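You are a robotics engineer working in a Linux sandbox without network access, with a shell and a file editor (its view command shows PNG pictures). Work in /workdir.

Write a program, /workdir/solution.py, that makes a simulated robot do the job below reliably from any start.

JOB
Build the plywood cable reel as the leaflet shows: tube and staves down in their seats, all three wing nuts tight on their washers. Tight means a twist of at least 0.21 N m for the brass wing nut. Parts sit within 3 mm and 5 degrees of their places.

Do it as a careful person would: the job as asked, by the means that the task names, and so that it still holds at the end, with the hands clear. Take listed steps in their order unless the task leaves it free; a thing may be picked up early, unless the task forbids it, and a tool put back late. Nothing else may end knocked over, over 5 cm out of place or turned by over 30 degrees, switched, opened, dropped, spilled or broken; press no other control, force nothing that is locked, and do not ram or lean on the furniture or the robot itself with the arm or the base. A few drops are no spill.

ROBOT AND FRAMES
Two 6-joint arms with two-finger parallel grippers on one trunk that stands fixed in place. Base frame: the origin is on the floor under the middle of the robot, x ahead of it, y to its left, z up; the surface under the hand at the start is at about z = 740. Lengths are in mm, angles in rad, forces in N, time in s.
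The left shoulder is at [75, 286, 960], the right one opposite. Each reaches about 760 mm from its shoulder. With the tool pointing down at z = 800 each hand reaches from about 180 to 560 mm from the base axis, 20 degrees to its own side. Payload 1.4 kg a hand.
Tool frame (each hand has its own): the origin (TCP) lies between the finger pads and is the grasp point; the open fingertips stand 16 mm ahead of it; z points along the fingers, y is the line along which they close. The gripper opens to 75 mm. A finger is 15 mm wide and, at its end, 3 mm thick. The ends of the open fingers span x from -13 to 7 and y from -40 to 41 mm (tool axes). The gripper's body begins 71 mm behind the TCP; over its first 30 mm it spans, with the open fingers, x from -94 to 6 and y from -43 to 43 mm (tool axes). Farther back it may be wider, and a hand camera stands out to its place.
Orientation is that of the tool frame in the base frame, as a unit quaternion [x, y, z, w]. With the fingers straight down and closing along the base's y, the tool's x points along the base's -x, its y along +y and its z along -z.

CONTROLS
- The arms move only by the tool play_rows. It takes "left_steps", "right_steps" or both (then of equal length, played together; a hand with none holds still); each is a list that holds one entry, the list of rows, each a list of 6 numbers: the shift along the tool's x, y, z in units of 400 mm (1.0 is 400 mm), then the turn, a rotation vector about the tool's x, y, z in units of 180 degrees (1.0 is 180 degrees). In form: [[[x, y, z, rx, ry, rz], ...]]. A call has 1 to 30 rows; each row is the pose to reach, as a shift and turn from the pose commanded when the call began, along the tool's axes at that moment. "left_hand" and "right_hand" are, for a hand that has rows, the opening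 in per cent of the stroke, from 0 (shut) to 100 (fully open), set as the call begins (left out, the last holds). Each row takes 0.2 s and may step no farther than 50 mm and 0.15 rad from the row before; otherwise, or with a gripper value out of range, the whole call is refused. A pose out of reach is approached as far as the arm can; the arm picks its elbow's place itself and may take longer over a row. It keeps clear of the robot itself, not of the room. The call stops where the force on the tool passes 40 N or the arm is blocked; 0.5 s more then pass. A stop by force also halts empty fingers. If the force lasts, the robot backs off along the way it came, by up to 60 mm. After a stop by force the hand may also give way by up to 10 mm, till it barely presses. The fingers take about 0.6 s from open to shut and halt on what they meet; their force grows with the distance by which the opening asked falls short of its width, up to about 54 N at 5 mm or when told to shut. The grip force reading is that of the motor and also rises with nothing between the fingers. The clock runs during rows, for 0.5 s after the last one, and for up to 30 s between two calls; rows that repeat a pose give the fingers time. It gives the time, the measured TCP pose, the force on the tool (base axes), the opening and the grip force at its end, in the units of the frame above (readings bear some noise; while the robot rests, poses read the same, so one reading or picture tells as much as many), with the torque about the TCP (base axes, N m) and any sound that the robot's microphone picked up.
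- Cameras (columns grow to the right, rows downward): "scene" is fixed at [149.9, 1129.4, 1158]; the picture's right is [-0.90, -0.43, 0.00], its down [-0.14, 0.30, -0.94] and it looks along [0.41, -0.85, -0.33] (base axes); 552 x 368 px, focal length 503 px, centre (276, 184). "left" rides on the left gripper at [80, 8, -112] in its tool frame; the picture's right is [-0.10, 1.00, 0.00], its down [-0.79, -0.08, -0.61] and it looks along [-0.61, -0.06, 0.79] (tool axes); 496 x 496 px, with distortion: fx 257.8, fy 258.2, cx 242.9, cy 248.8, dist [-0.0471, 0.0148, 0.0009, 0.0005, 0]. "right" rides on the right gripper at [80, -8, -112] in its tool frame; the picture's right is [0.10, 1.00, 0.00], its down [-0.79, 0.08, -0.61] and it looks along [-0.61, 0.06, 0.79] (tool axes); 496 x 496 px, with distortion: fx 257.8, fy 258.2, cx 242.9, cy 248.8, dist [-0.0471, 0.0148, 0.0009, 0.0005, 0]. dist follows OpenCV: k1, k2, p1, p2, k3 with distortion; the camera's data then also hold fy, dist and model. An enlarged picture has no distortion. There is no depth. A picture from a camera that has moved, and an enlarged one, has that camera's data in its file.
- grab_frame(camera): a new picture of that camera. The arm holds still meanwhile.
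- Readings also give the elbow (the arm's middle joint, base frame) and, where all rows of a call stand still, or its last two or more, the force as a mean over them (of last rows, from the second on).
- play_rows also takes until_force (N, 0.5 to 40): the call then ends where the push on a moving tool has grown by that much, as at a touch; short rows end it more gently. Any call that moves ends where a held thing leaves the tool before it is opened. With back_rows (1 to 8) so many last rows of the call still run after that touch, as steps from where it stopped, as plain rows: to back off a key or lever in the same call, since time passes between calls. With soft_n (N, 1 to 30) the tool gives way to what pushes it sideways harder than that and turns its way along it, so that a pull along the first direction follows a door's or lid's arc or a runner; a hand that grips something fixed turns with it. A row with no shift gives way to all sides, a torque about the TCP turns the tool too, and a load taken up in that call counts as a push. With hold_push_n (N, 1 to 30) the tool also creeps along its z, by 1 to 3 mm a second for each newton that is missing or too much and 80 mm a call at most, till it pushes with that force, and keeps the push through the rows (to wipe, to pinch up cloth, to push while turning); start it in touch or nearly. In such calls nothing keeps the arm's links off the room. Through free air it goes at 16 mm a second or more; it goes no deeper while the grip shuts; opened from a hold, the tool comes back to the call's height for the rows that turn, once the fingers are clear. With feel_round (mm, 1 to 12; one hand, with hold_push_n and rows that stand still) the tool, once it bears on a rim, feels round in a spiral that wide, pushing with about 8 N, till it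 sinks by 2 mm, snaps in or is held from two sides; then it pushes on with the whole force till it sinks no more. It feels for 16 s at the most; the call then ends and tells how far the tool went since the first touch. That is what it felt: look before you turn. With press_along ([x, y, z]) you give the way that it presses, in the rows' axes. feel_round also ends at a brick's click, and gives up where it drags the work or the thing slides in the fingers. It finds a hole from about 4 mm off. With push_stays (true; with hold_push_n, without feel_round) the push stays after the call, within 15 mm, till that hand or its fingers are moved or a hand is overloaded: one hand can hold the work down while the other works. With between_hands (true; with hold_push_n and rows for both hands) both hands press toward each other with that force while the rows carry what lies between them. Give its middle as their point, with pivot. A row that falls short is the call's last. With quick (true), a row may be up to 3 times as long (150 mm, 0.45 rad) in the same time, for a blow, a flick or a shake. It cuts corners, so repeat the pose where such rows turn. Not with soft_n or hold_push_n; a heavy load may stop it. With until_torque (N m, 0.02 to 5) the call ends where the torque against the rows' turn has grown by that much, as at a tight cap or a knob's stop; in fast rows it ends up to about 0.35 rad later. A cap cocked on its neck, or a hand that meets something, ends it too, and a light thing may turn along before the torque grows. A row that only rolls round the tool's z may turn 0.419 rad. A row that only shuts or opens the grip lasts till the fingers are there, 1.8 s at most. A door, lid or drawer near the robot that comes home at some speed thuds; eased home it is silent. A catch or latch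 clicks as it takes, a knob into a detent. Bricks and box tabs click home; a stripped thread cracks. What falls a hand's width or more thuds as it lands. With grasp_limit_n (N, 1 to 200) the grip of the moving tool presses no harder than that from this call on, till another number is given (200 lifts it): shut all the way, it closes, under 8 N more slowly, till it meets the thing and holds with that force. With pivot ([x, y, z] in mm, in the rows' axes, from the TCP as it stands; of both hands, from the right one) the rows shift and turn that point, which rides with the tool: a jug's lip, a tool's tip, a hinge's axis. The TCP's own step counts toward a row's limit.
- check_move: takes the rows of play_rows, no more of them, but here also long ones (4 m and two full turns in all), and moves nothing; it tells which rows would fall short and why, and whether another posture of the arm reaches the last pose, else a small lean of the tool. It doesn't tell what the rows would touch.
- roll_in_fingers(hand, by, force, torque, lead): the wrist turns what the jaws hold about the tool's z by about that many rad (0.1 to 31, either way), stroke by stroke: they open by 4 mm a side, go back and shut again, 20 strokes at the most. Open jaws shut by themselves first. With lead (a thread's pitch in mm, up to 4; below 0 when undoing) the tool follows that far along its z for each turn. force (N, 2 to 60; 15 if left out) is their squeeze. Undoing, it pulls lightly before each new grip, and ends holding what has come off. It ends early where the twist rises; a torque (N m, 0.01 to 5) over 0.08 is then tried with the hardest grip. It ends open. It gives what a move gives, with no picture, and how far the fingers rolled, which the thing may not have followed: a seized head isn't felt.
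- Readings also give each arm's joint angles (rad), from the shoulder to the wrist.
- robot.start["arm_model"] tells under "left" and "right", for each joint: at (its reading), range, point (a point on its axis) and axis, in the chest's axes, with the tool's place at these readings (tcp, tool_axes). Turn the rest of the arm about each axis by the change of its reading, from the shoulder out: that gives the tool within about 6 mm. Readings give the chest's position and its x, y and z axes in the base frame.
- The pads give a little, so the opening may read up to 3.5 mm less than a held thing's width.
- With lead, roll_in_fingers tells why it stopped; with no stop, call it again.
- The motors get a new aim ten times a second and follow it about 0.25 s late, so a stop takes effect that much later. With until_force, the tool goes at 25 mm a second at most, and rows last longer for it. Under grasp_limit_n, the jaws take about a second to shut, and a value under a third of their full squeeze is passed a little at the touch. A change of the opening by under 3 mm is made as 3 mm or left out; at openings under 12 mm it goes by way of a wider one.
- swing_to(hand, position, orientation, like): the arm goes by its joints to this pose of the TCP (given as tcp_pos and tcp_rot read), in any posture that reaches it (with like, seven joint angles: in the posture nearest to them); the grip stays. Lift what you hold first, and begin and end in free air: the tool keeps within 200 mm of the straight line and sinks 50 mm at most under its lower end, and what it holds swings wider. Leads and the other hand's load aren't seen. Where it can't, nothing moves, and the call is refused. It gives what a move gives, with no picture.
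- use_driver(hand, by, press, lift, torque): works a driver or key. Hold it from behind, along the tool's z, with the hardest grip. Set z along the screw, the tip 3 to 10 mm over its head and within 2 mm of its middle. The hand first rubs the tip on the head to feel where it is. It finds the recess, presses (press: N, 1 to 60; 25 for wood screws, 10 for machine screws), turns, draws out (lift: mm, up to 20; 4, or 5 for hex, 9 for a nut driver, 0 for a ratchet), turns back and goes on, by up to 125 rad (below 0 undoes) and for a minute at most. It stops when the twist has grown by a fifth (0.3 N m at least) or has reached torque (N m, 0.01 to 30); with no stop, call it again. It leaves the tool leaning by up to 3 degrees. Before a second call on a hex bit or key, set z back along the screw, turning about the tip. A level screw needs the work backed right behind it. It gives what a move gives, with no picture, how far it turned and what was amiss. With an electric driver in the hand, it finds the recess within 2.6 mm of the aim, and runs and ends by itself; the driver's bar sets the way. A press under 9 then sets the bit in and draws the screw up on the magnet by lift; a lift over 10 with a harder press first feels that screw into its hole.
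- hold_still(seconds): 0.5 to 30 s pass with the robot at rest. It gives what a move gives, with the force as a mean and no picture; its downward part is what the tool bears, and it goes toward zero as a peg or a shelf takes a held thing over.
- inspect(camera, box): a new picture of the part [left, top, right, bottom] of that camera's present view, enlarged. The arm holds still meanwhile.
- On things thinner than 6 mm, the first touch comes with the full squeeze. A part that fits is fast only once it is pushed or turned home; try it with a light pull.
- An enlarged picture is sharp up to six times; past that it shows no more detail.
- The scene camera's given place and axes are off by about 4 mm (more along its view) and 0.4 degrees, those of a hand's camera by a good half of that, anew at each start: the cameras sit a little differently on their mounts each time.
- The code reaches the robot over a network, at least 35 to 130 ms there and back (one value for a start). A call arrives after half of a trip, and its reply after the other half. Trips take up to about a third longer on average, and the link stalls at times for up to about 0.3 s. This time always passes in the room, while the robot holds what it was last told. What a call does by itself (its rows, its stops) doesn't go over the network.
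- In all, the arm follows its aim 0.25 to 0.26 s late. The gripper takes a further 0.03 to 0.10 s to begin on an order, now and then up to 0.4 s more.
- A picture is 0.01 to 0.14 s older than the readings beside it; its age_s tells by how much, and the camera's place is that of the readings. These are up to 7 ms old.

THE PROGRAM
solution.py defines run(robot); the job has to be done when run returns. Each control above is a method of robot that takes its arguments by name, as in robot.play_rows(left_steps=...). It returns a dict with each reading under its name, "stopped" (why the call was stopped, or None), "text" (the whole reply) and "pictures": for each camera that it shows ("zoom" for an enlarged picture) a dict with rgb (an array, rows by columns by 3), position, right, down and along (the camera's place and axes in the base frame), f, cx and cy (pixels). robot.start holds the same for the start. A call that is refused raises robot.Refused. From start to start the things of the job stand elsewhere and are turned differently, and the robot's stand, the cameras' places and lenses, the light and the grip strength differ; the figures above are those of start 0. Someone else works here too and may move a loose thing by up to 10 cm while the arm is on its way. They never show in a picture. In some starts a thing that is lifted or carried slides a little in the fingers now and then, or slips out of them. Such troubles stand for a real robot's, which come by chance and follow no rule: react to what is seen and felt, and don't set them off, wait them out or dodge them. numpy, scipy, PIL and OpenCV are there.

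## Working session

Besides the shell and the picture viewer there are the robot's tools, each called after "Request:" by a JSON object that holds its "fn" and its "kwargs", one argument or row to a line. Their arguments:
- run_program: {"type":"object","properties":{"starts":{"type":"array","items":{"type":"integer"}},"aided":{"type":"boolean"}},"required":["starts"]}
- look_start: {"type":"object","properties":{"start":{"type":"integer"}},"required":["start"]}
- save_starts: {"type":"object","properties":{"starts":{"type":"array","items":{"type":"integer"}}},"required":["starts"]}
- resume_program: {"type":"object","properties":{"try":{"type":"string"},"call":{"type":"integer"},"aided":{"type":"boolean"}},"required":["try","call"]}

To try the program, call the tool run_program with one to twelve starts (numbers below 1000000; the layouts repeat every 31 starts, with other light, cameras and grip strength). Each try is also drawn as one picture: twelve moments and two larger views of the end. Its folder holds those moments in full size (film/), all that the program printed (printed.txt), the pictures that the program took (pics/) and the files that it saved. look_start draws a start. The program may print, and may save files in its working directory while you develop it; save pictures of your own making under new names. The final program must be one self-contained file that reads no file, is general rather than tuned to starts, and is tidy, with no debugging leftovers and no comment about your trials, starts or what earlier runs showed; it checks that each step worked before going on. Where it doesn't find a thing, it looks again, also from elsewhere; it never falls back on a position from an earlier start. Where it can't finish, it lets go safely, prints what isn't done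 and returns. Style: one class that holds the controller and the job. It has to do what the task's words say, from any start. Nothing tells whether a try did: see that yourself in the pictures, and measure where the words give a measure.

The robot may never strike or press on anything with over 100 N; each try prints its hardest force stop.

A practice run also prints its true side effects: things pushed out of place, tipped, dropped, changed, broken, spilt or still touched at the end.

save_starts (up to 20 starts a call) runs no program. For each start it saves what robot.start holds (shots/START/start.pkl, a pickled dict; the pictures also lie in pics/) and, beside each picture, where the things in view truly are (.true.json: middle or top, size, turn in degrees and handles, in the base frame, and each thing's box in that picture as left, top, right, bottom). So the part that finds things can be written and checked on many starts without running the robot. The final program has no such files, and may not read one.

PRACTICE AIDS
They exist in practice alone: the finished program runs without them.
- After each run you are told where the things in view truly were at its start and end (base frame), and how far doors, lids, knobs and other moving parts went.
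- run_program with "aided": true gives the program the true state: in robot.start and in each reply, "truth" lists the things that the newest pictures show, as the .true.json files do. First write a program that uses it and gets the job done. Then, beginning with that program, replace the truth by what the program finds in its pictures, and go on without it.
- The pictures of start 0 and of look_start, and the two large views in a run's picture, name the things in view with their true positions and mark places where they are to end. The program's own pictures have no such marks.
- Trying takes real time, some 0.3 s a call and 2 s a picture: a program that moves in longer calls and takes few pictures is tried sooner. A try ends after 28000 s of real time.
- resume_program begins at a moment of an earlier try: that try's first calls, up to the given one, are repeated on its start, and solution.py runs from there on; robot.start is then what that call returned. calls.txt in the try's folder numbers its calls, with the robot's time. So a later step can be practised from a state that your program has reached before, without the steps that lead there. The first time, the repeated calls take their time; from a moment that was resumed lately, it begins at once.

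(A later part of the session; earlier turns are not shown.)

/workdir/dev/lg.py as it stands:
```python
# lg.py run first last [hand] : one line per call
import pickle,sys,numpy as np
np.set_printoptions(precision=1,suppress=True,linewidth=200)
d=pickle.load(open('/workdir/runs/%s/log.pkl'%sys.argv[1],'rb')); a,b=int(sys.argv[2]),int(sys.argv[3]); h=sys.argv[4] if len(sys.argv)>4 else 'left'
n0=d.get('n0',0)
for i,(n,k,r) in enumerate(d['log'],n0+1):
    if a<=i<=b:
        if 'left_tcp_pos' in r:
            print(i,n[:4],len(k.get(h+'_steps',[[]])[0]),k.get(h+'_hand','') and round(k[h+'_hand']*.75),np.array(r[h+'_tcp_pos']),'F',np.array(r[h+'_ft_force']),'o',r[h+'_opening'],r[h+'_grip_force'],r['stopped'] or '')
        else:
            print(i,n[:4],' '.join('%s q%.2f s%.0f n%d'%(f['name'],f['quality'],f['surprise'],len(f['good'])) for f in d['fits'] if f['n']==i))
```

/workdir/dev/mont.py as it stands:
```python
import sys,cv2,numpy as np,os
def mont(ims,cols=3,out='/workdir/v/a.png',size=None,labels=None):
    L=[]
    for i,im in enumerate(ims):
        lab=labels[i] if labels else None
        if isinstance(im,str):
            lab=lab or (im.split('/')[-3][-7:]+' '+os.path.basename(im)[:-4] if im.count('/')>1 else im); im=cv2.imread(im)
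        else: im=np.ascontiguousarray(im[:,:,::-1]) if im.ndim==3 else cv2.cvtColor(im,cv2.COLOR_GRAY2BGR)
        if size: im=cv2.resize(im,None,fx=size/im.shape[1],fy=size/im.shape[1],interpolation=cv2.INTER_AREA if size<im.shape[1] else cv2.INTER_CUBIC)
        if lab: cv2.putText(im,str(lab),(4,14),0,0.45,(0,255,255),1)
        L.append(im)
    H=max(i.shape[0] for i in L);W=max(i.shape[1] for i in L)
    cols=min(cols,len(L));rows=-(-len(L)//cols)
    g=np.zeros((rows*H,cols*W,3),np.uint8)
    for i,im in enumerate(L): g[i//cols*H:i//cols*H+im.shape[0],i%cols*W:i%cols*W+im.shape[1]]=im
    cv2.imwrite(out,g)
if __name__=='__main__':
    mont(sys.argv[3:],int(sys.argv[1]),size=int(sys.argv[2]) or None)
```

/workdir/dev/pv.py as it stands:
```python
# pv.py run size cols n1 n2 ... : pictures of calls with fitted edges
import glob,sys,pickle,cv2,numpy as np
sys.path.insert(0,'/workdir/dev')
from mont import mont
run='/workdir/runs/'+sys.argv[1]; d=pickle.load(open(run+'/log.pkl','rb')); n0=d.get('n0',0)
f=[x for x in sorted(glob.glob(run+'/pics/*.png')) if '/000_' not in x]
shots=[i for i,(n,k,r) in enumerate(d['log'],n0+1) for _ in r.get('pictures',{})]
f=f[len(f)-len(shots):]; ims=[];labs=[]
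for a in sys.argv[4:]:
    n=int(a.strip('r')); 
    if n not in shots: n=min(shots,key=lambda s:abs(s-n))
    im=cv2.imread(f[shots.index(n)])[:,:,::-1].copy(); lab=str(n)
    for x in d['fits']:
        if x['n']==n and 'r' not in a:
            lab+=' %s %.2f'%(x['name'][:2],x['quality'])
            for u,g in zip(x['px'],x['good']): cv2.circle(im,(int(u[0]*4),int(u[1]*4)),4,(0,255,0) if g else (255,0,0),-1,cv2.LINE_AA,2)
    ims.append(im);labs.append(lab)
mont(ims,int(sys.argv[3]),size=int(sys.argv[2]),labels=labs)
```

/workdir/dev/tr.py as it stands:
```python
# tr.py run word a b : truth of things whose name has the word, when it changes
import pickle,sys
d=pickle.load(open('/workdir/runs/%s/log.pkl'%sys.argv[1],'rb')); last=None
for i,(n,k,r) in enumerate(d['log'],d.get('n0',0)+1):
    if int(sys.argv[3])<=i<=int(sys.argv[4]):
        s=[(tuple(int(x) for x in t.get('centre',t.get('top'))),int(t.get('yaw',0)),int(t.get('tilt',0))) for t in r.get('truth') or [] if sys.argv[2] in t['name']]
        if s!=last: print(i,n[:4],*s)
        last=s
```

Request:
{"fn": "run_program", "kwargs": {
  "starts": [3,8,24,11],
  "aided": true
}}

```text
start 3: the program ran to its end; ended at 705 s after 472 calls; force stops 0; side effects: none; picture: runs/035_start3/film.png
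truly, at the start (base frame, mm): bottom flange with tie rods middle [487.0, 263.0, 820.0], turned -89.0 degrees; arbor tube middle [650.0, 469.0, 808.0], turned -54.0 degrees; drum stave middle [353.0, -228.0, 803.0], turned 90.0 degrees; drum stave middle [425.0, -103.0, 803.0], turned -81.0 degrees; drum stave middle [598.0, -148.0, 803.0], turned -65.0 degrees; top flange middle [394.0, 598.0, 764.0], turned -65.0 degrees; hub plate middle [599.0, 3.0, 748.0], turned -166.0 degrees; wide washer middle [377.0, 60.0, 757.0], turned -95.0 degrees; wide washer middle [373.0, 16.0, 757.0], turned -95.0 degrees; wide washer middle [369.0, -28.0, 757.0], turned -95.0 degrees; brass wing nut middle [686.0, 194.0, 745.0], turned -28.0 degrees; brass wing nut middle [315.0, 381.0, 745.0], turned -7.0 degrees; brass wing nut middle [478.0, 21.0, 745.0], turned 45.0 degrees; hardware board middle [338.0, 19.0, 748.0], turned -95.0 degrees; flange rest middle [432.0, 518.0, 752.0], turned -67.0 degrees
truly, at the end (base frame, mm): bottom flange with tie rods middle [439.0, 257.0, 820.0], turned -101.0 degrees; arbor tube middle [439.0, 257.0, 814.0], turned -113.0 degrees; drum stave middle [492.0, 248.0, 809.0], turned -11.0 degrees; drum stave middle [403.0, 216.0, 809.0], turned -131.0 degrees; top flange middle [439.0, 258.0, 875.0], turned -101.0 degrees; hub plate middle [439.0, 258.0, 892.0], turned -101.0 degrees; wide washer middle [407.0, 221.0, 887.0], turned -87.0 degrees; wide washer middle [468.0, 245.0, 887.0], turned -110.0 degrees; wide washer middle [423.0, 303.0, 887.0], turned -179.0 degrees; brass wing nut middle [298.0, -137.0, 745.0], turned -70.0 degrees; brass wing nut middle [315.0, 381.0, 745.0], turned -7.0 degrees; brass wing nut middle [478.0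, 21.0, 745.0], turned 45.0 degrees; flange rest middle [432.0, 518.0, 752.0], turned -67.0 degrees
test drop
the tube is not where it was
   STOP 166 stopped in row 7 (right hand): the held thing left the tool; the commanded pose is now t
the move was cut short: stopped in row 7 (right hand): the held thing left the tool; the commanded p
the jaws missed the washer 2
the washer 2 is not where it was
test drop
not done: washer 0, nut 0, nut 1, nut 2

start 8: the program ran to its end; ended at 368 s after 237 calls; force stops 0; side effects: none; picture: runs/035_start8/film.png
truly, at the start (base frame, mm): bottom flange with tie rods middle [476.0, 170.0, 820.0], turned -79.0 degrees; arbor tube middle [730.0, -50.0, 808.0], turned 169.0 degrees; drum stave middle [651.0, -311.0, 803.0], turned 171.0 degrees; drum stave middle [390.0, -225.0, 803.0], turned -160.0 degrees; drum stave middle [522.0, -267.0, 803.0], turned -4.0 degrees; top flange middle [474.0, 501.0, 768.0], turned -91.0 degrees; hub plate middle [605.0, -81.0, 748.0], turned -84.0 degrees; wide washer middle [450.0, -31.0, 757.0], turned -90.0 degrees; wide washer middle [450.0, -75.0, 757.0], turned -90.0 degrees; wide washer middle [450.0, -119.0, 757.0], turned -90.0 degrees; brass wing nut middle [331.0, -111.0, 745.0], turned 67.0 degrees; brass wing nut middle [403.0, -103.0, 753.0], turned -145.0 degrees; brass wing nut middle [504.0, -169.0, 745.0], turned -176.0 degrees; hardware board middle [415.0, -75.0, 748.0], turned -90.0 degrees; flange rest middle [470.0, 453.0, 752.0], turned -101.0 degrees
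truly, at the end (base frame, mm): bottom flange with tie rods middle [432.0, 183.0, 820.0], turned -74.0 degrees; arbor tube middle [432.0, 183.0, 814.0], turned 19.0 degrees; drum stave middle [393.0, 220.0, 809.0], turned 137.0 degrees; drum stave middle [484.0, 199.0, 809.0], turned 17.0 degrees; top flange middle [432.0, 183.0, 875.0], turned 166.0 degrees; hub plate middle [414.0, -195.0, 752.0], turned -93.0 degrees; wide washer middle [442.0, 4.0, 741.0], turned -31.0 degrees; wide washer middle [450.0, -73.0, 757.0], turned -89.0 degrees; wide washer middle [450.0, -117.0, 757.0], turned -89.0 degrees; brass wing nut middle [331.0, -111.0, 745.0], turned 67.0 degrees; brass wing nut middle [403.0, -101.0, 753.0], turned -144.0 degrees; brass wing nut middle [504.0, -169.0, 745.0], turned -176.0 degrees; flange rest middle [470.0, 453.0, 752.0], turned -101.0 degrees
   TEXT 203 heard: thud
test drop
the hub is not where it was
the hub is not where it was
the hub could not be brought to its place
the hub is not where it was
the hub is not where it was
not done: hub, washer 0, washer 1, washer 2, nut 0, nut 1, nut 2

start 24: the program ran to its end; ended at 920 s after 561 calls; force stops 0; side effects: none; picture: runs/035_start24/film.png
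truly, at the start (base frame, mm): bottom flange with tie rods middle [537.0, 257.0, 820.0], turned -84.0 degrees; arbor tube middle [731.0, 408.0, 808.0], turned 126.0 degrees; drum stave middle [352.0, -219.0, 803.0], turned 5.0 degrees; drum stave middle [458.0, -129.0, 803.0], turned 48.0 degrees; drum stave middle [657.0, -179.0, 803.0], turned -119.0 degrees; top flange middle [495.0, 578.0, 768.0], turned -98.0 degrees; hub plate middle [651.0, -13.0, 748.0], turned -59.0 degrees; wide washer middle [448.0, 53.0, 757.0], turned -90.0 degrees; wide washer middle [448.0, 9.0, 757.0], turned -90.0 degrees; wide washer middle [447.0, -35.0, 757.0], turned -90.0 degrees; brass wing nut middle [523.0, -12.0, 745.0], turned 31.0 degrees; brass wing nut middle [321.0, 138.0, 745.0], turned -112.0 degrees; brass wing nut middle [336.0, 14.0, 749.0], turned 139.0 degrees; hardware board middle [413.0, 9.0, 748.0], turned -90.0 degrees
truly, at the end (base frame, mm): bottom flange with tie rods middle [439.0, 274.0, 820.0], turned -81.0 degrees; arbor tube middle [438.0, 275.0, 814.0], turned 16.0 degrees; drum stave middle [404.0, 317.0, 809.0], turned 129.0 degrees; drum stave middle [492.0, 283.0, 809.0], turned 9.0 degrees; drum stave middle [419.0, 224.0, 809.0], turned -111.0 degrees; top flange middle [438.0, 275.0, 875.0], turned -81.0 degrees; hub plate middle [439.0, 275.0, 892.0], turned 39.0 degrees; wide washer middle [421.0, 230.0, 887.0], turned -171.0 degrees; wide washer middle [486.0, 283.0, 887.0], turned -156.0 degrees; wide washer middle [408.0, 312.0, 887.0], turned 165.0 degrees; brass wing nut middle [422.0, 230.0, 902.0], turned 71.0 degrees; brass wing nut middle [345.0, 21.0, 749.0], turned -131.0 degrees; brass wing nut middle [334.0, 12.0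, 749.0], turned 105.0 degrees; flange rest middle [495.0, 578.0, 752.0], turned -98.0 degrees
   TEXT 210 heard: thud
test drop
test drop
   TEXT 387 heard: thud
test drop
the jaws missed the nut 0
the nut 0 is not where it was
not done: nut 0, nut 2

start 11: the program ran to its end; ended at 102 s after 61 calls; force stops 0; side effects: none; picture: runs/035_start11/film.png
truly, at the start (base frame, mm): bottom flange with tie rods middle [498.0, 285.0, 820.0], turned -86.0 degrees; arbor tube middle [690.0, 130.0, 808.0], turned -83.0 degrees; drum stave middle [395.0, -234.0, 803.0], turned 150.0 degrees; drum stave middle [527.0, -237.0, 803.0], turned -29.0 degrees; drum stave middle [732.0, -212.0, 803.0], turned 172.0 degrees; top flange middle [520.0, 679.0, 763.0], turned 42.0 degrees; hub plate middle [615.0, -27.0, 748.0], turned -35.0 degrees; wide washer middle [450.0, 69.0, 757.0], turned -90.0 degrees; wide washer middle [450.0, 25.0, 757.0], turned -90.0 degrees; wide washer middle [450.0, -19.0, 757.0], turned -90.0 degrees; brass wing nut middle [582.0, 98.0, 745.0], turned 73.0 degrees; brass wing nut middle [312.0, 22.0, 745.0], turned 162.0 degrees; brass wing nut middle [361.0, -93.0, 745.0], turned -38.0 degrees; hardware board middle [415.0, 25.0, 748.0], turned -90.0 degrees
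truly, at the end (base frame, mm): bottom flange with tie rods middle [440.0, 290.0, 820.0], turned -87.0 degrees; arbor tube middle [599.0, 104.0, 756.0], turned -73.0 degrees; drum stave middle [395.0, -234.0, 803.0], turned 150.0 degrees; drum stave middle [527.0, -237.0, 803.0], turned -29.0 degrees; drum stave middle [732.0, -212.0, 803.0], turned 172.0 degrees; top flange middle [520.0, 679.0, 763.0], turned 42.0 degrees; hub plate middle [615.0, -27.0, 748.0], turned -35.0 degrees; wide washer middle [450.0, 69.0, 757.0], turned -90.0 degrees; wide washer middle [450.0, 25.0, 757.0], turned -90.0 degrees; wide washer middle [450.0, -19.0, 757.0], turned -90.0 degrees; brass wing nut middle [589.0, 63.0, 745.0], turned 48.0 degrees; brass wing nut middle [312.0, 22.0, 745.0], turned 162.0 degrees; flange rest middle [523.0, 584.0, 752.0], turned -101.0 degrees
test drop
no way to move the tube
no way to move the tube
the tube could not be brought to its place
no way to move the tube
no way to move the tube
the tube could not be brought to its place
not done: top, stave 0, stave 1, stave 2, hub, tube, washer 0, washer 1, washer 2, nut 0, nut 1, nut
```

```bash
cd /workdir; cut -c1-130 runs/035_start11/steps.txt | sed -n 3,40p; echo; cut -c1-130 runs/035_start8/steps.txt | tail -28
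```

```text
[32 53s] plan tube l6/12
[41 67s] plan tube l240/12 l2/0
[42 70s] DROP tube [642. 256. 902.]
!! test drop
[44 72s] RECOVER
[48 76s] find tube 0.85 [597. 105. 756.] 90
!! no way to move the tube
[48 76s] RECOVER
[52 83s] find tube 0.87 [597. 106. 756.] 90
!! no way to move the tube
[52 83s] RECOVER
[52 83s] END tube 
!! the tube could not be brought to its place
[56 90s] find tube 0.88 [598. 107. 755.] 90
!! no way to move the tube
[56 90s] RECOVER
[60 96s] find tube 0.9 [598. 106. 757.] 90
!! no way to move the tube
[60 96s] RECOVER
[60 96s] END tube 
!! the tube could not be brought to its place
[60 96s] RECOVER
[61 102s] RECOVER
!! not done: top, stave 0, stave 1, stave 2, hub, tube, washer 0, washer 1, washer 2, nut 0, nut 1, nut 2

[201 285s] plan hub l216/2
[202 288s] DROP hub [ 408. -196.  906.]
!!    TEXT 203 heard: thud
!! test drop
[204 290s] RECOVER
[209 299s] find hub 0.9 [ 406. -194.  744.] 1
[209 299s] plan hub l141/4
!! the hub is not where it was
[212 307s] RECOVER
[217 317s] find hub 0.86 [ 406. -193.  744.] 1
[217 317s] plan hub l133/4
!! the hub is not where it was
[220 325s] RECOVER
[220 325s] END hub 
!! the hub could not be brought to its place
[225 335s] find hub 0.89 [ 406. -194.  744.] 1
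[225 335s] plan hub l149/4
!! the hub is not where it was
[228 344s] RECOVER
[233 353s] find hub 0.89 [ 405. -194.  745.] 1
[233 353s] plan hub l118/4
!! the hub is not where it was
[236 362s] RECOVER
[236 362s] END hub 
!! the hub could not be brought to its place
[236 362s] RECOVER
[237 368s] RECOVER
!! not done: hub, washer 0, washer 1, washer 2, nut 0, nut 1, nut 2
```

View /workdir/runs/035_start8/film.png

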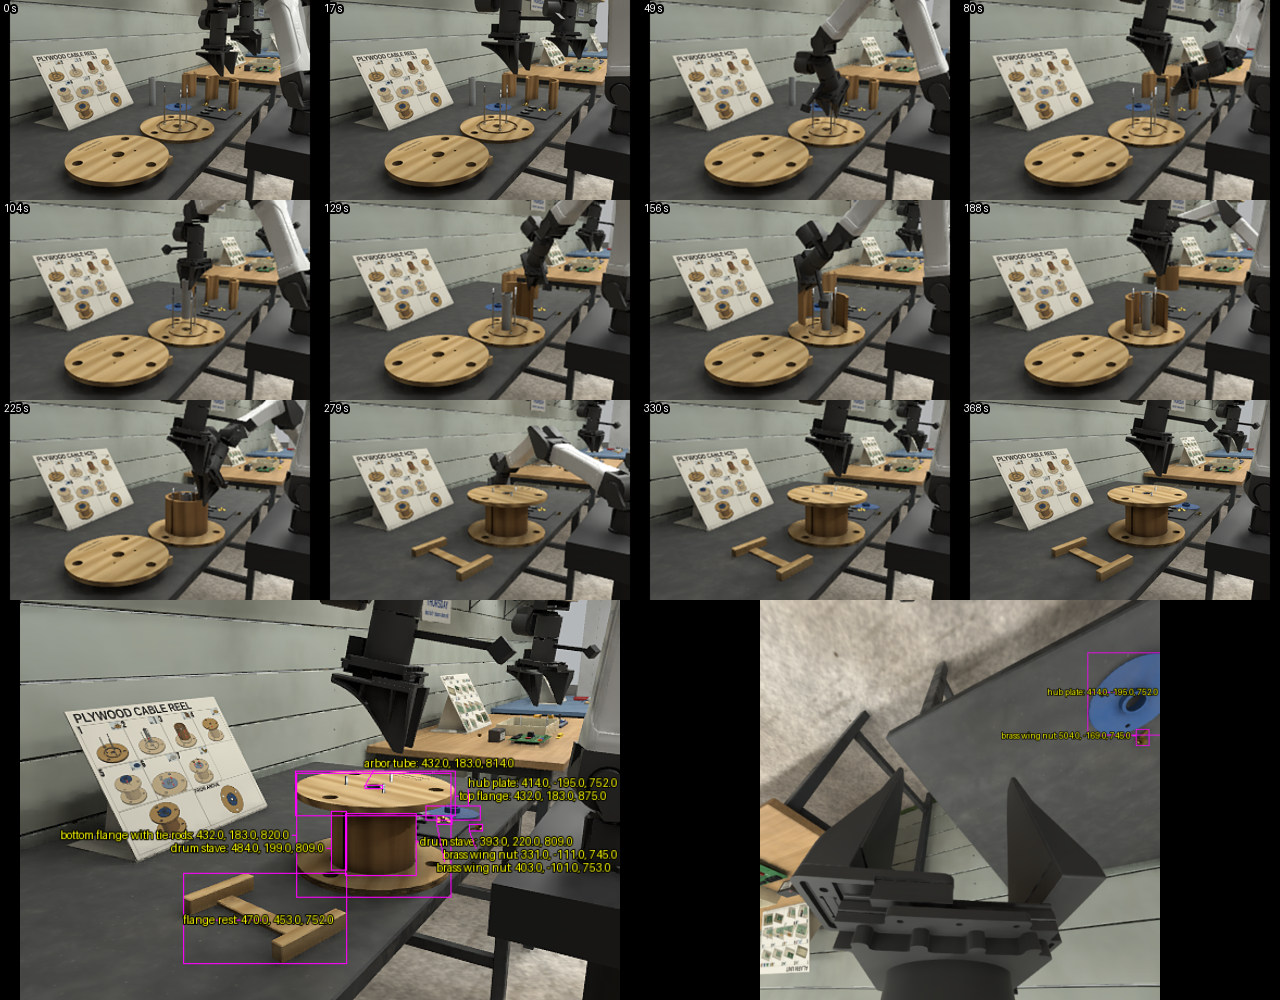

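```bash
cd /workdir; python3 dev/tr.py 035_start8 washer 1 237 | cut -c1-130 | awk '{k=$0; sub(/^[0-9]+ [a-z]+ /,"",k); if(!(k in s)) print; s[k]=1}' | head -20; echo; grep -v -E "pressed|lowered|seated|touched" runs/035_start3/steps.txt | cut -c1-110 | sed -n 1,200p | grep -n -E "DROP|find|!!|END|regrasp|plan (washer|tube)" | cut -d: -f2- | head -80
```

```text
1 swin ((450, -31, 757), -90, 0) ((450, -75, 757), -90, 0) ((450, -119, 757), -90, 0)
203 play ((442, 4, 741), -31, 0) ((450, -73, 757), -89, 0) ((450, -117, 757), -89, 0)

[49 87s] find nut 2 0.87 [ 298. -137.  755.] 112
[49 87s] END nut 2 
[49 87s] plan tube l15/4
[57 101s] plan tube l240/3
[58 104s] DROP tube [509. 345. 899.]
!! test drop
[64 111s] find tube 0.8 [514. 341. 812.] 0
[64 111s] plan tube l172/1
!! the tube is not where it was
[70 123s] find tube 0.95 [508. 337. 815.] 0
[70 123s] plan tube l43/1
[78 137s] plan tube l240/1
[93 153s] END tube done
[135 217s] END stave 0 done
[159 243s] END stave 1 done
!!    STOP 166 stopped in row 7 (right hand): the held thing left the tool; the commanded pose is now the meas
!! the move was cut short: stopped in row 7 (right hand): the held thing left the tool; the commanded pose is 
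[171 263s] find stave 2 0.99 [ 603. -145.  804.] 0
[216 324s] END stave 2 done
[241 356s] END top done
[277 396s] END hub done
[277 396s] plan washer 2 l4/16
[287 412s] washer 2 regrasp [ 2.37  3.12 17.88]
!! the jaws missed the washer 2
[299 430s] plan washer 2 l3/17
!! the washer 2 is not where it was
[306 443s] find washer 2 1.0 [367.  -9. 755.] 1
[306 443s] plan washer 2 l217/35
[316 463s] plan washer 2 l240/23
[317 466s] DROP washer 2 [415. 133. 924.]
!! test drop
[323 472s] find washer 2 0.93 [564. 101. 742.] 2
[323 472s] plan washer 2 l154/32
!! the washer 2 is not where it was
[329 483s] find washer 2 0.99 [415. 133. 885.] 2
[329 483s] plan washer 2 l204/28
[337 498s] plan washer 2 l240/21
[353 518s] END washer 2 done
[353 518s] plan washer 0 l4/17
[366 537s] plan washer 0 l240/8
[367 541s] DROP washer 0 [482. 249. 929.]
!! test drop
[373 548s] find washer 0 0.41 [557. 331. 885.] 4
[376 555s] find washer 0 0.5 [635. 107. 888.] 2
[396 574s] find washer 0 0.95 [742.  60. 740.] 42
!! no way to move the washer 0
[401 586s] find washer 0 0.83 [702. -97. 891.] 3
[401 586s] plan washer 0 r151/62
!! the washer 0 is not where it was
[404 598s] END washer 0 
!! the washer 0 could not be brought to its place
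[404 598s] plan washer 1 l4/17
!! the jaws missed the washer 1
[419 624s] plan washer 1 l3/17
!! the washer 1 is not where it was
[425 632s] find washer 1 1.0 [374.  35. 756.] 0
[425 632s] plan washer 1 l164/35
[436 650s] plan washer 1 l240/21
[445 663s] find flange 0.96 [438. 260. 878.] 0
!! the reel was not where it had been
[445 663s] plan washer 1 l240/29
[461 681s] END washer 1 done
[466 690s] find washer 0 0.78 [828.  44. 744.] 62
!! no way to move the washer 0
[471 699s] find washer 0 0.97 [743.  57. 739.] 36
!! no way to move the washer 0
[471 699s] END washer 0 
!! the washer 0 could not be brought to its place
!! not done: washer 0, nut 0, nut 1, nut 2
```

```bash
cd /workdir; grep -v -E "pressed|lowered|seated|touched" runs/035_start24/steps.txt | cut -c1-110 | sed -n '/DROP top/,$p' | grep -v RECOVER | head -90
```

```text
[209 289s] DROP top [493. 478. 913.]
!!    TEXT 210 heard: thud
!! test drop
[215 296s] find top 0.98 [494. 476. 768.] 4
[215 296s] plan top l81/2
[223 314s] plan top l120/2
[243 334s] END top done
[243 334s] plan hub l135/4
[252 348s] plan hub l216/2
[270 366s] END hub done
[270 366s] plan washer 2 l4/15
[280 382s] plan washer 2 l240/6
[281 385s] DROP washer 2 [428. 107. 936.]
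!! test drop
[287 392s] find washer 2 1.0 [417. 108. 757.] 1
[287 392s] plan washer 2 l163/39
[296 409s] plan washer 2 l240/28
[320 433s] END washer 2 done
[320 433s] plan washer 1 l3/15
[331 450s] plan washer 1 l240/6
[347 466s] END washer 1 done
[347 466s] plan washer 0 l3/15
[358 482s] plan washer 0 l240/6
[373 498s] END washer 0 done
[373 498s] plan nut 0 r2/25 l1/4
[385 523s] plan nut 0 r226/18 l1/4
[386 528s] DROP nut 0 [334.  20. 879.]
!!    TEXT 387 heard: thud
!! test drop
[393 542s] find nut 0 0.71 [405.  94. 894.] 117
[393 542s] plan nut 0 r34/47 r2/20 l1/4
!! the jaws missed the nut 0
[404 572s] plan nut 0 r32/48 r2/20 l1/4
!! the nut 0 is not where it was
[411 588s] find nut 0 0.57 [328.  28. 760.] 160
[414 599s] find nut 0 0.52 [338.  29. 753.] 162
[434 625s] find nut 0 0.6 [ 423. -618.  890.] 1
[434 625s] plan nut 0 r1/19 l0/4
!! the nut 0 is not where it was
[441 647s] find nut 0 0.41 [ 525. -627.  752.] 115
[444 662s] find nut 0 0.19 [ 528. -623.  753.] 112
[464 689s] find nut 0 0.49 [338.  27. 752.] 159
!! the nut 0 is nowhere to be seen
[464 689s] END nut 0 
!! the nut 0 could not be brought to its place
!! no way to move the nut 2
[469 708s] find nut 2 0.87 [340.  19. 745.] 90
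!! no way to move the nut 2
[473 720s] find nut 2 0.72 [339.  21. 747.] 96
!! no way to move the nut 2
[473 720s] END nut 2 
!! the nut 2 could not be brought to its place
[473 720s] plan nut 1 r26/42 r2/20 l1/4
[481 747s] plan nut 1 r226/39 r2/20 l1/4
[490 766s] find nut 1 0.83 [ 452. -153.  747.] 110
[490 766s] plan nut 1 r2/20 l1/4
[498 782s] plan nut 1 r226/17 l1/4
[504 796s] plan nut 1 l1/4
[513 816s] plan nut 1 l226/1
[525 833s] nut 1 started -5.97
[527 837s] END nut 1 done
[532 847s] find nut 0 0.34 [ 528. -625.  753.] 116
[535 862s] find nut 0 0.25 [ 524. -620.  760.] 111
[555 890s] find nut 0 0.86 [337.  20. 748.] 96
!! no way to move the nut 0
[560 910s] find nut 0 0.8 [339.  18. 745.] 91
!! no way to move the nut 0
[560 910s] END nut 0 
!! the nut 0 could not be brought to its place
!! not done: nut 0, nut 2
```

```bash
cd /workdir; python3 dev/lg.py 035_start3 278 300 | cut -c1-150; python3 dev/tr.py 035_start3 washer 277 304 | cut -c1-130;  python3 dev/lg.py 035_start3 405 419 | cut -c1-150; python3 dev/pv.py 035_start3 370 4 279 287 296 302 406 415r 415 421
```

```text
278 play 12 36 [348.5 -36.2 821.9] F [-2.2  3.5  2.3] o 36.2 0.1 
279 insp washer 2 q1.00 s1 n58
280 play 10  [361.6 -39.1 777. ] F [-3.6  3.7  2.6] o 36.2 0.1 
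281 play 4  [364.4 -36.5 775.8] F [-2.1  2.6  1.5] o 36.2 0.0 
282 play 3  [364.6 -35.7 776.9] F [-3.9  5.5  1.5] o 36.2 0.1 
283 play 3  [364.9 -36.2 776.6] F [-0.2 -0.9  2.9] o 36.2 0.0 
284 play 3  [365.7 -35.9 776.5] F [-1.1 -0.1  2.3] o 36.2 0.1 
285 play 3  [365.9 -34.9 776.3] F [-3.5  3.7  1.3] o 36.2 0.0 
286 play 5  [364.5 -34.4 771.9] F [-4.5  7.6  6.3] o 36.4 0.6 
287 insp washer 2 q0.35 s5 n34
288 play 2  [365.6 -36.6 777.1] F [ 4.  -5.2 -2.6] o 36.2 0.1 
289 play 3  [365.4 -36.4 777.4] F [ 0.5 -0.5  1.4] o 36.2 0.1 
290 play 3  [365.1 -35.  776.6] F [ 0.5 -0.3  1.5] o 36.2 0.0 
291 play 2  [365.  -34.8 777. ] F [-1.8  2.5 -1. ] o 36.2 0.1 
292 play 2  [365.7 -34.5 776.9] F [ 0.8  0.3 -1.2] o 36.2 0.0 
293 play 2  [366.4 -34.  777.3] F [-0.5  1.  -1.4] o 36.2 0.1 
294 play 5  [363.9 -32.2 770.1] F [-1.   4.   3.9] o 36.4 0.1 
295 insp washer 2 q0.24 s5 n41
296 play 1 0.0 [364.1 -31.1 768.8] F [-2.6  3.5  4.1] o 8.9 52.8 
297 play 1 36 [364.  -32.  767.9] F [-2.7  4.2  4.3] o 35.9 0.1 
298 play 1 36 [364.1 -32.8 768.6] F [0.5 0.2 1.2] o 35.9 0.0 
299 play 9  [349.1 -34.1 820.1] F [ 0.8  0.8 -4.6] o 35.9 0.2 
300 play 5 36 [354.1 -33.5 820.7] F [-6.5  6.6  1.2] o 35.9 0.1 
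277 insp ((377, 60, 757), -95, 0) ((373, 16, 757), -95, 0) ((369, -28, 757), -95, 0)
280 play ((377, 60, 757), -95, 0) ((373, 16, 757), -95, 0) ((369, -27, 758), -95, 20)
281 play ((377, 60, 757), -95, 0) ((373, 16, 757), -95, 0) ((370, -18, 754), -96, 28)
288 play ((377, 60, 757), -95, 0) ((373, 16, 757), -95, 0) ((370, -19, 754), -96, 28)
294 play ((377, 60, 757), -95, 0) ((373, 16, 757), -95, 0) ((370, -18, 755), -98, 36)
296 play ((371, 59, 757), -89, 0) ((370, 15, 757), -91, 0) ((371, -25, 759), -175, 89)
297 play ((371, 60, 757), -88, 0) ((370, 17, 757), -90, 0) ((372, -21, 755), -109, 35)
298 play ((371, 60, 757), -88, 0) ((370, 17, 757), -90, 0) ((372, -21, 755), -111, 37)
299 play ((371, 60, 757), -88, 0) ((370, 17, 757), -90, 0) ((372, -10, 749), -107, 0)
405 play 0  [ 266.   442.5 1000. ] F [4.3 1.  3.1] o 75.0 0.2 
406 play 17 36 [357.1  53.7 816.7] F [0.7 0.6 2.7] o 36.0 0.0 
407 insp washer 1 q1.00 s6 n58
408 play 9  [373.4  49.8 774. ] F [-3.8  2.3  2.1] o 36.0 0.0 
409 play 3  [374.4  52.8 773. ] F [ 1.3 -3.2 -1.3] o 36.0 0.0 
410 play 3  [372.8  54.3 772.3] F [ 0.6 -1.8 -1.5] o 36.0 0.1 
411 play 2  [373.2  55.1 772.1] F [-1.1  1.8 -2.5] o 36.0 0.0 
412 play 2  [373.7  54.7 772.5] F [-1.7  3.7 -1.5] o 36.0 0.0 
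413 play 2  [373.7  54.7 772.6] F [-1.1  3.2 -1.1] o 36.0 0.1 
414 play 5  [371.3  54.  766.9] F [-3.9  4.1  7.3] o 35.9 0.2 
415 insp washer 1 q0.32 s21 n44
416 play 1 0.0 [373.4  53.1 767.2] F [-3.   4.4  6.9] o 7.2 52.5 
417 play 1 36 [373.9  54.1 767.2] F [-2.4  4.3  6.3] o 36.1 0.1 
418 play 1 36 [373.3  50.4 768.6] F [-2.6  4.3 -0.5] o 36.2 0.2 
419 play 9  [359.8  54.5 820.4] F [ 0.4  1.1 -4.1] o 36.2 0.0 
```

View /workdir/v/a.png

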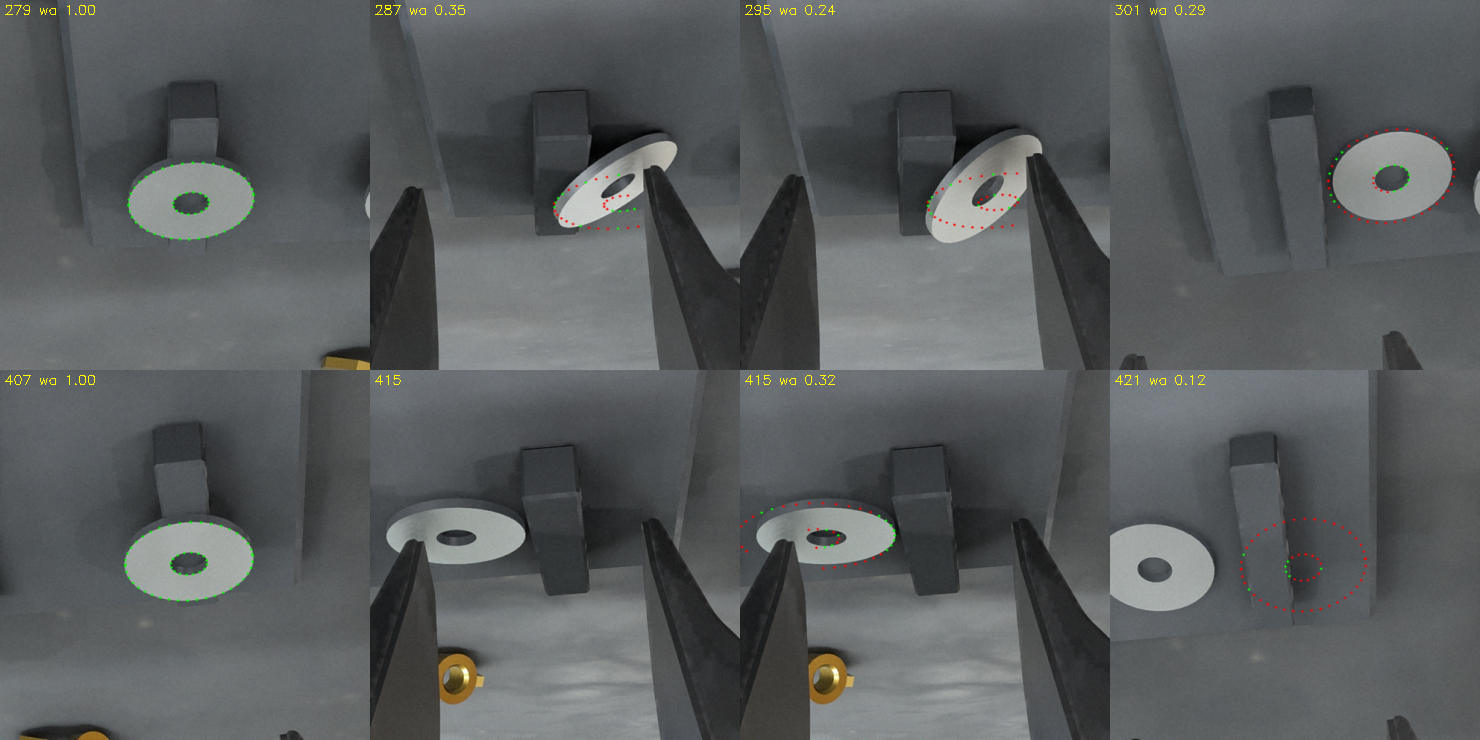

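```bash
cd /workdir; wc -l src/*.py
```

```text
   187 src/a_geo.py
   291 src/b_shapes.py
   195 src/c_vision.py
   211 src/d_estimate.py
   361 src/e_look.py
   241 src/f_move.py
   286 src/g_plan.py
   328 src/h_handle.py
   129 src/i_nuts.py
   192 src/j_job.py
   120 src/z_dev.py
  2541 total
```

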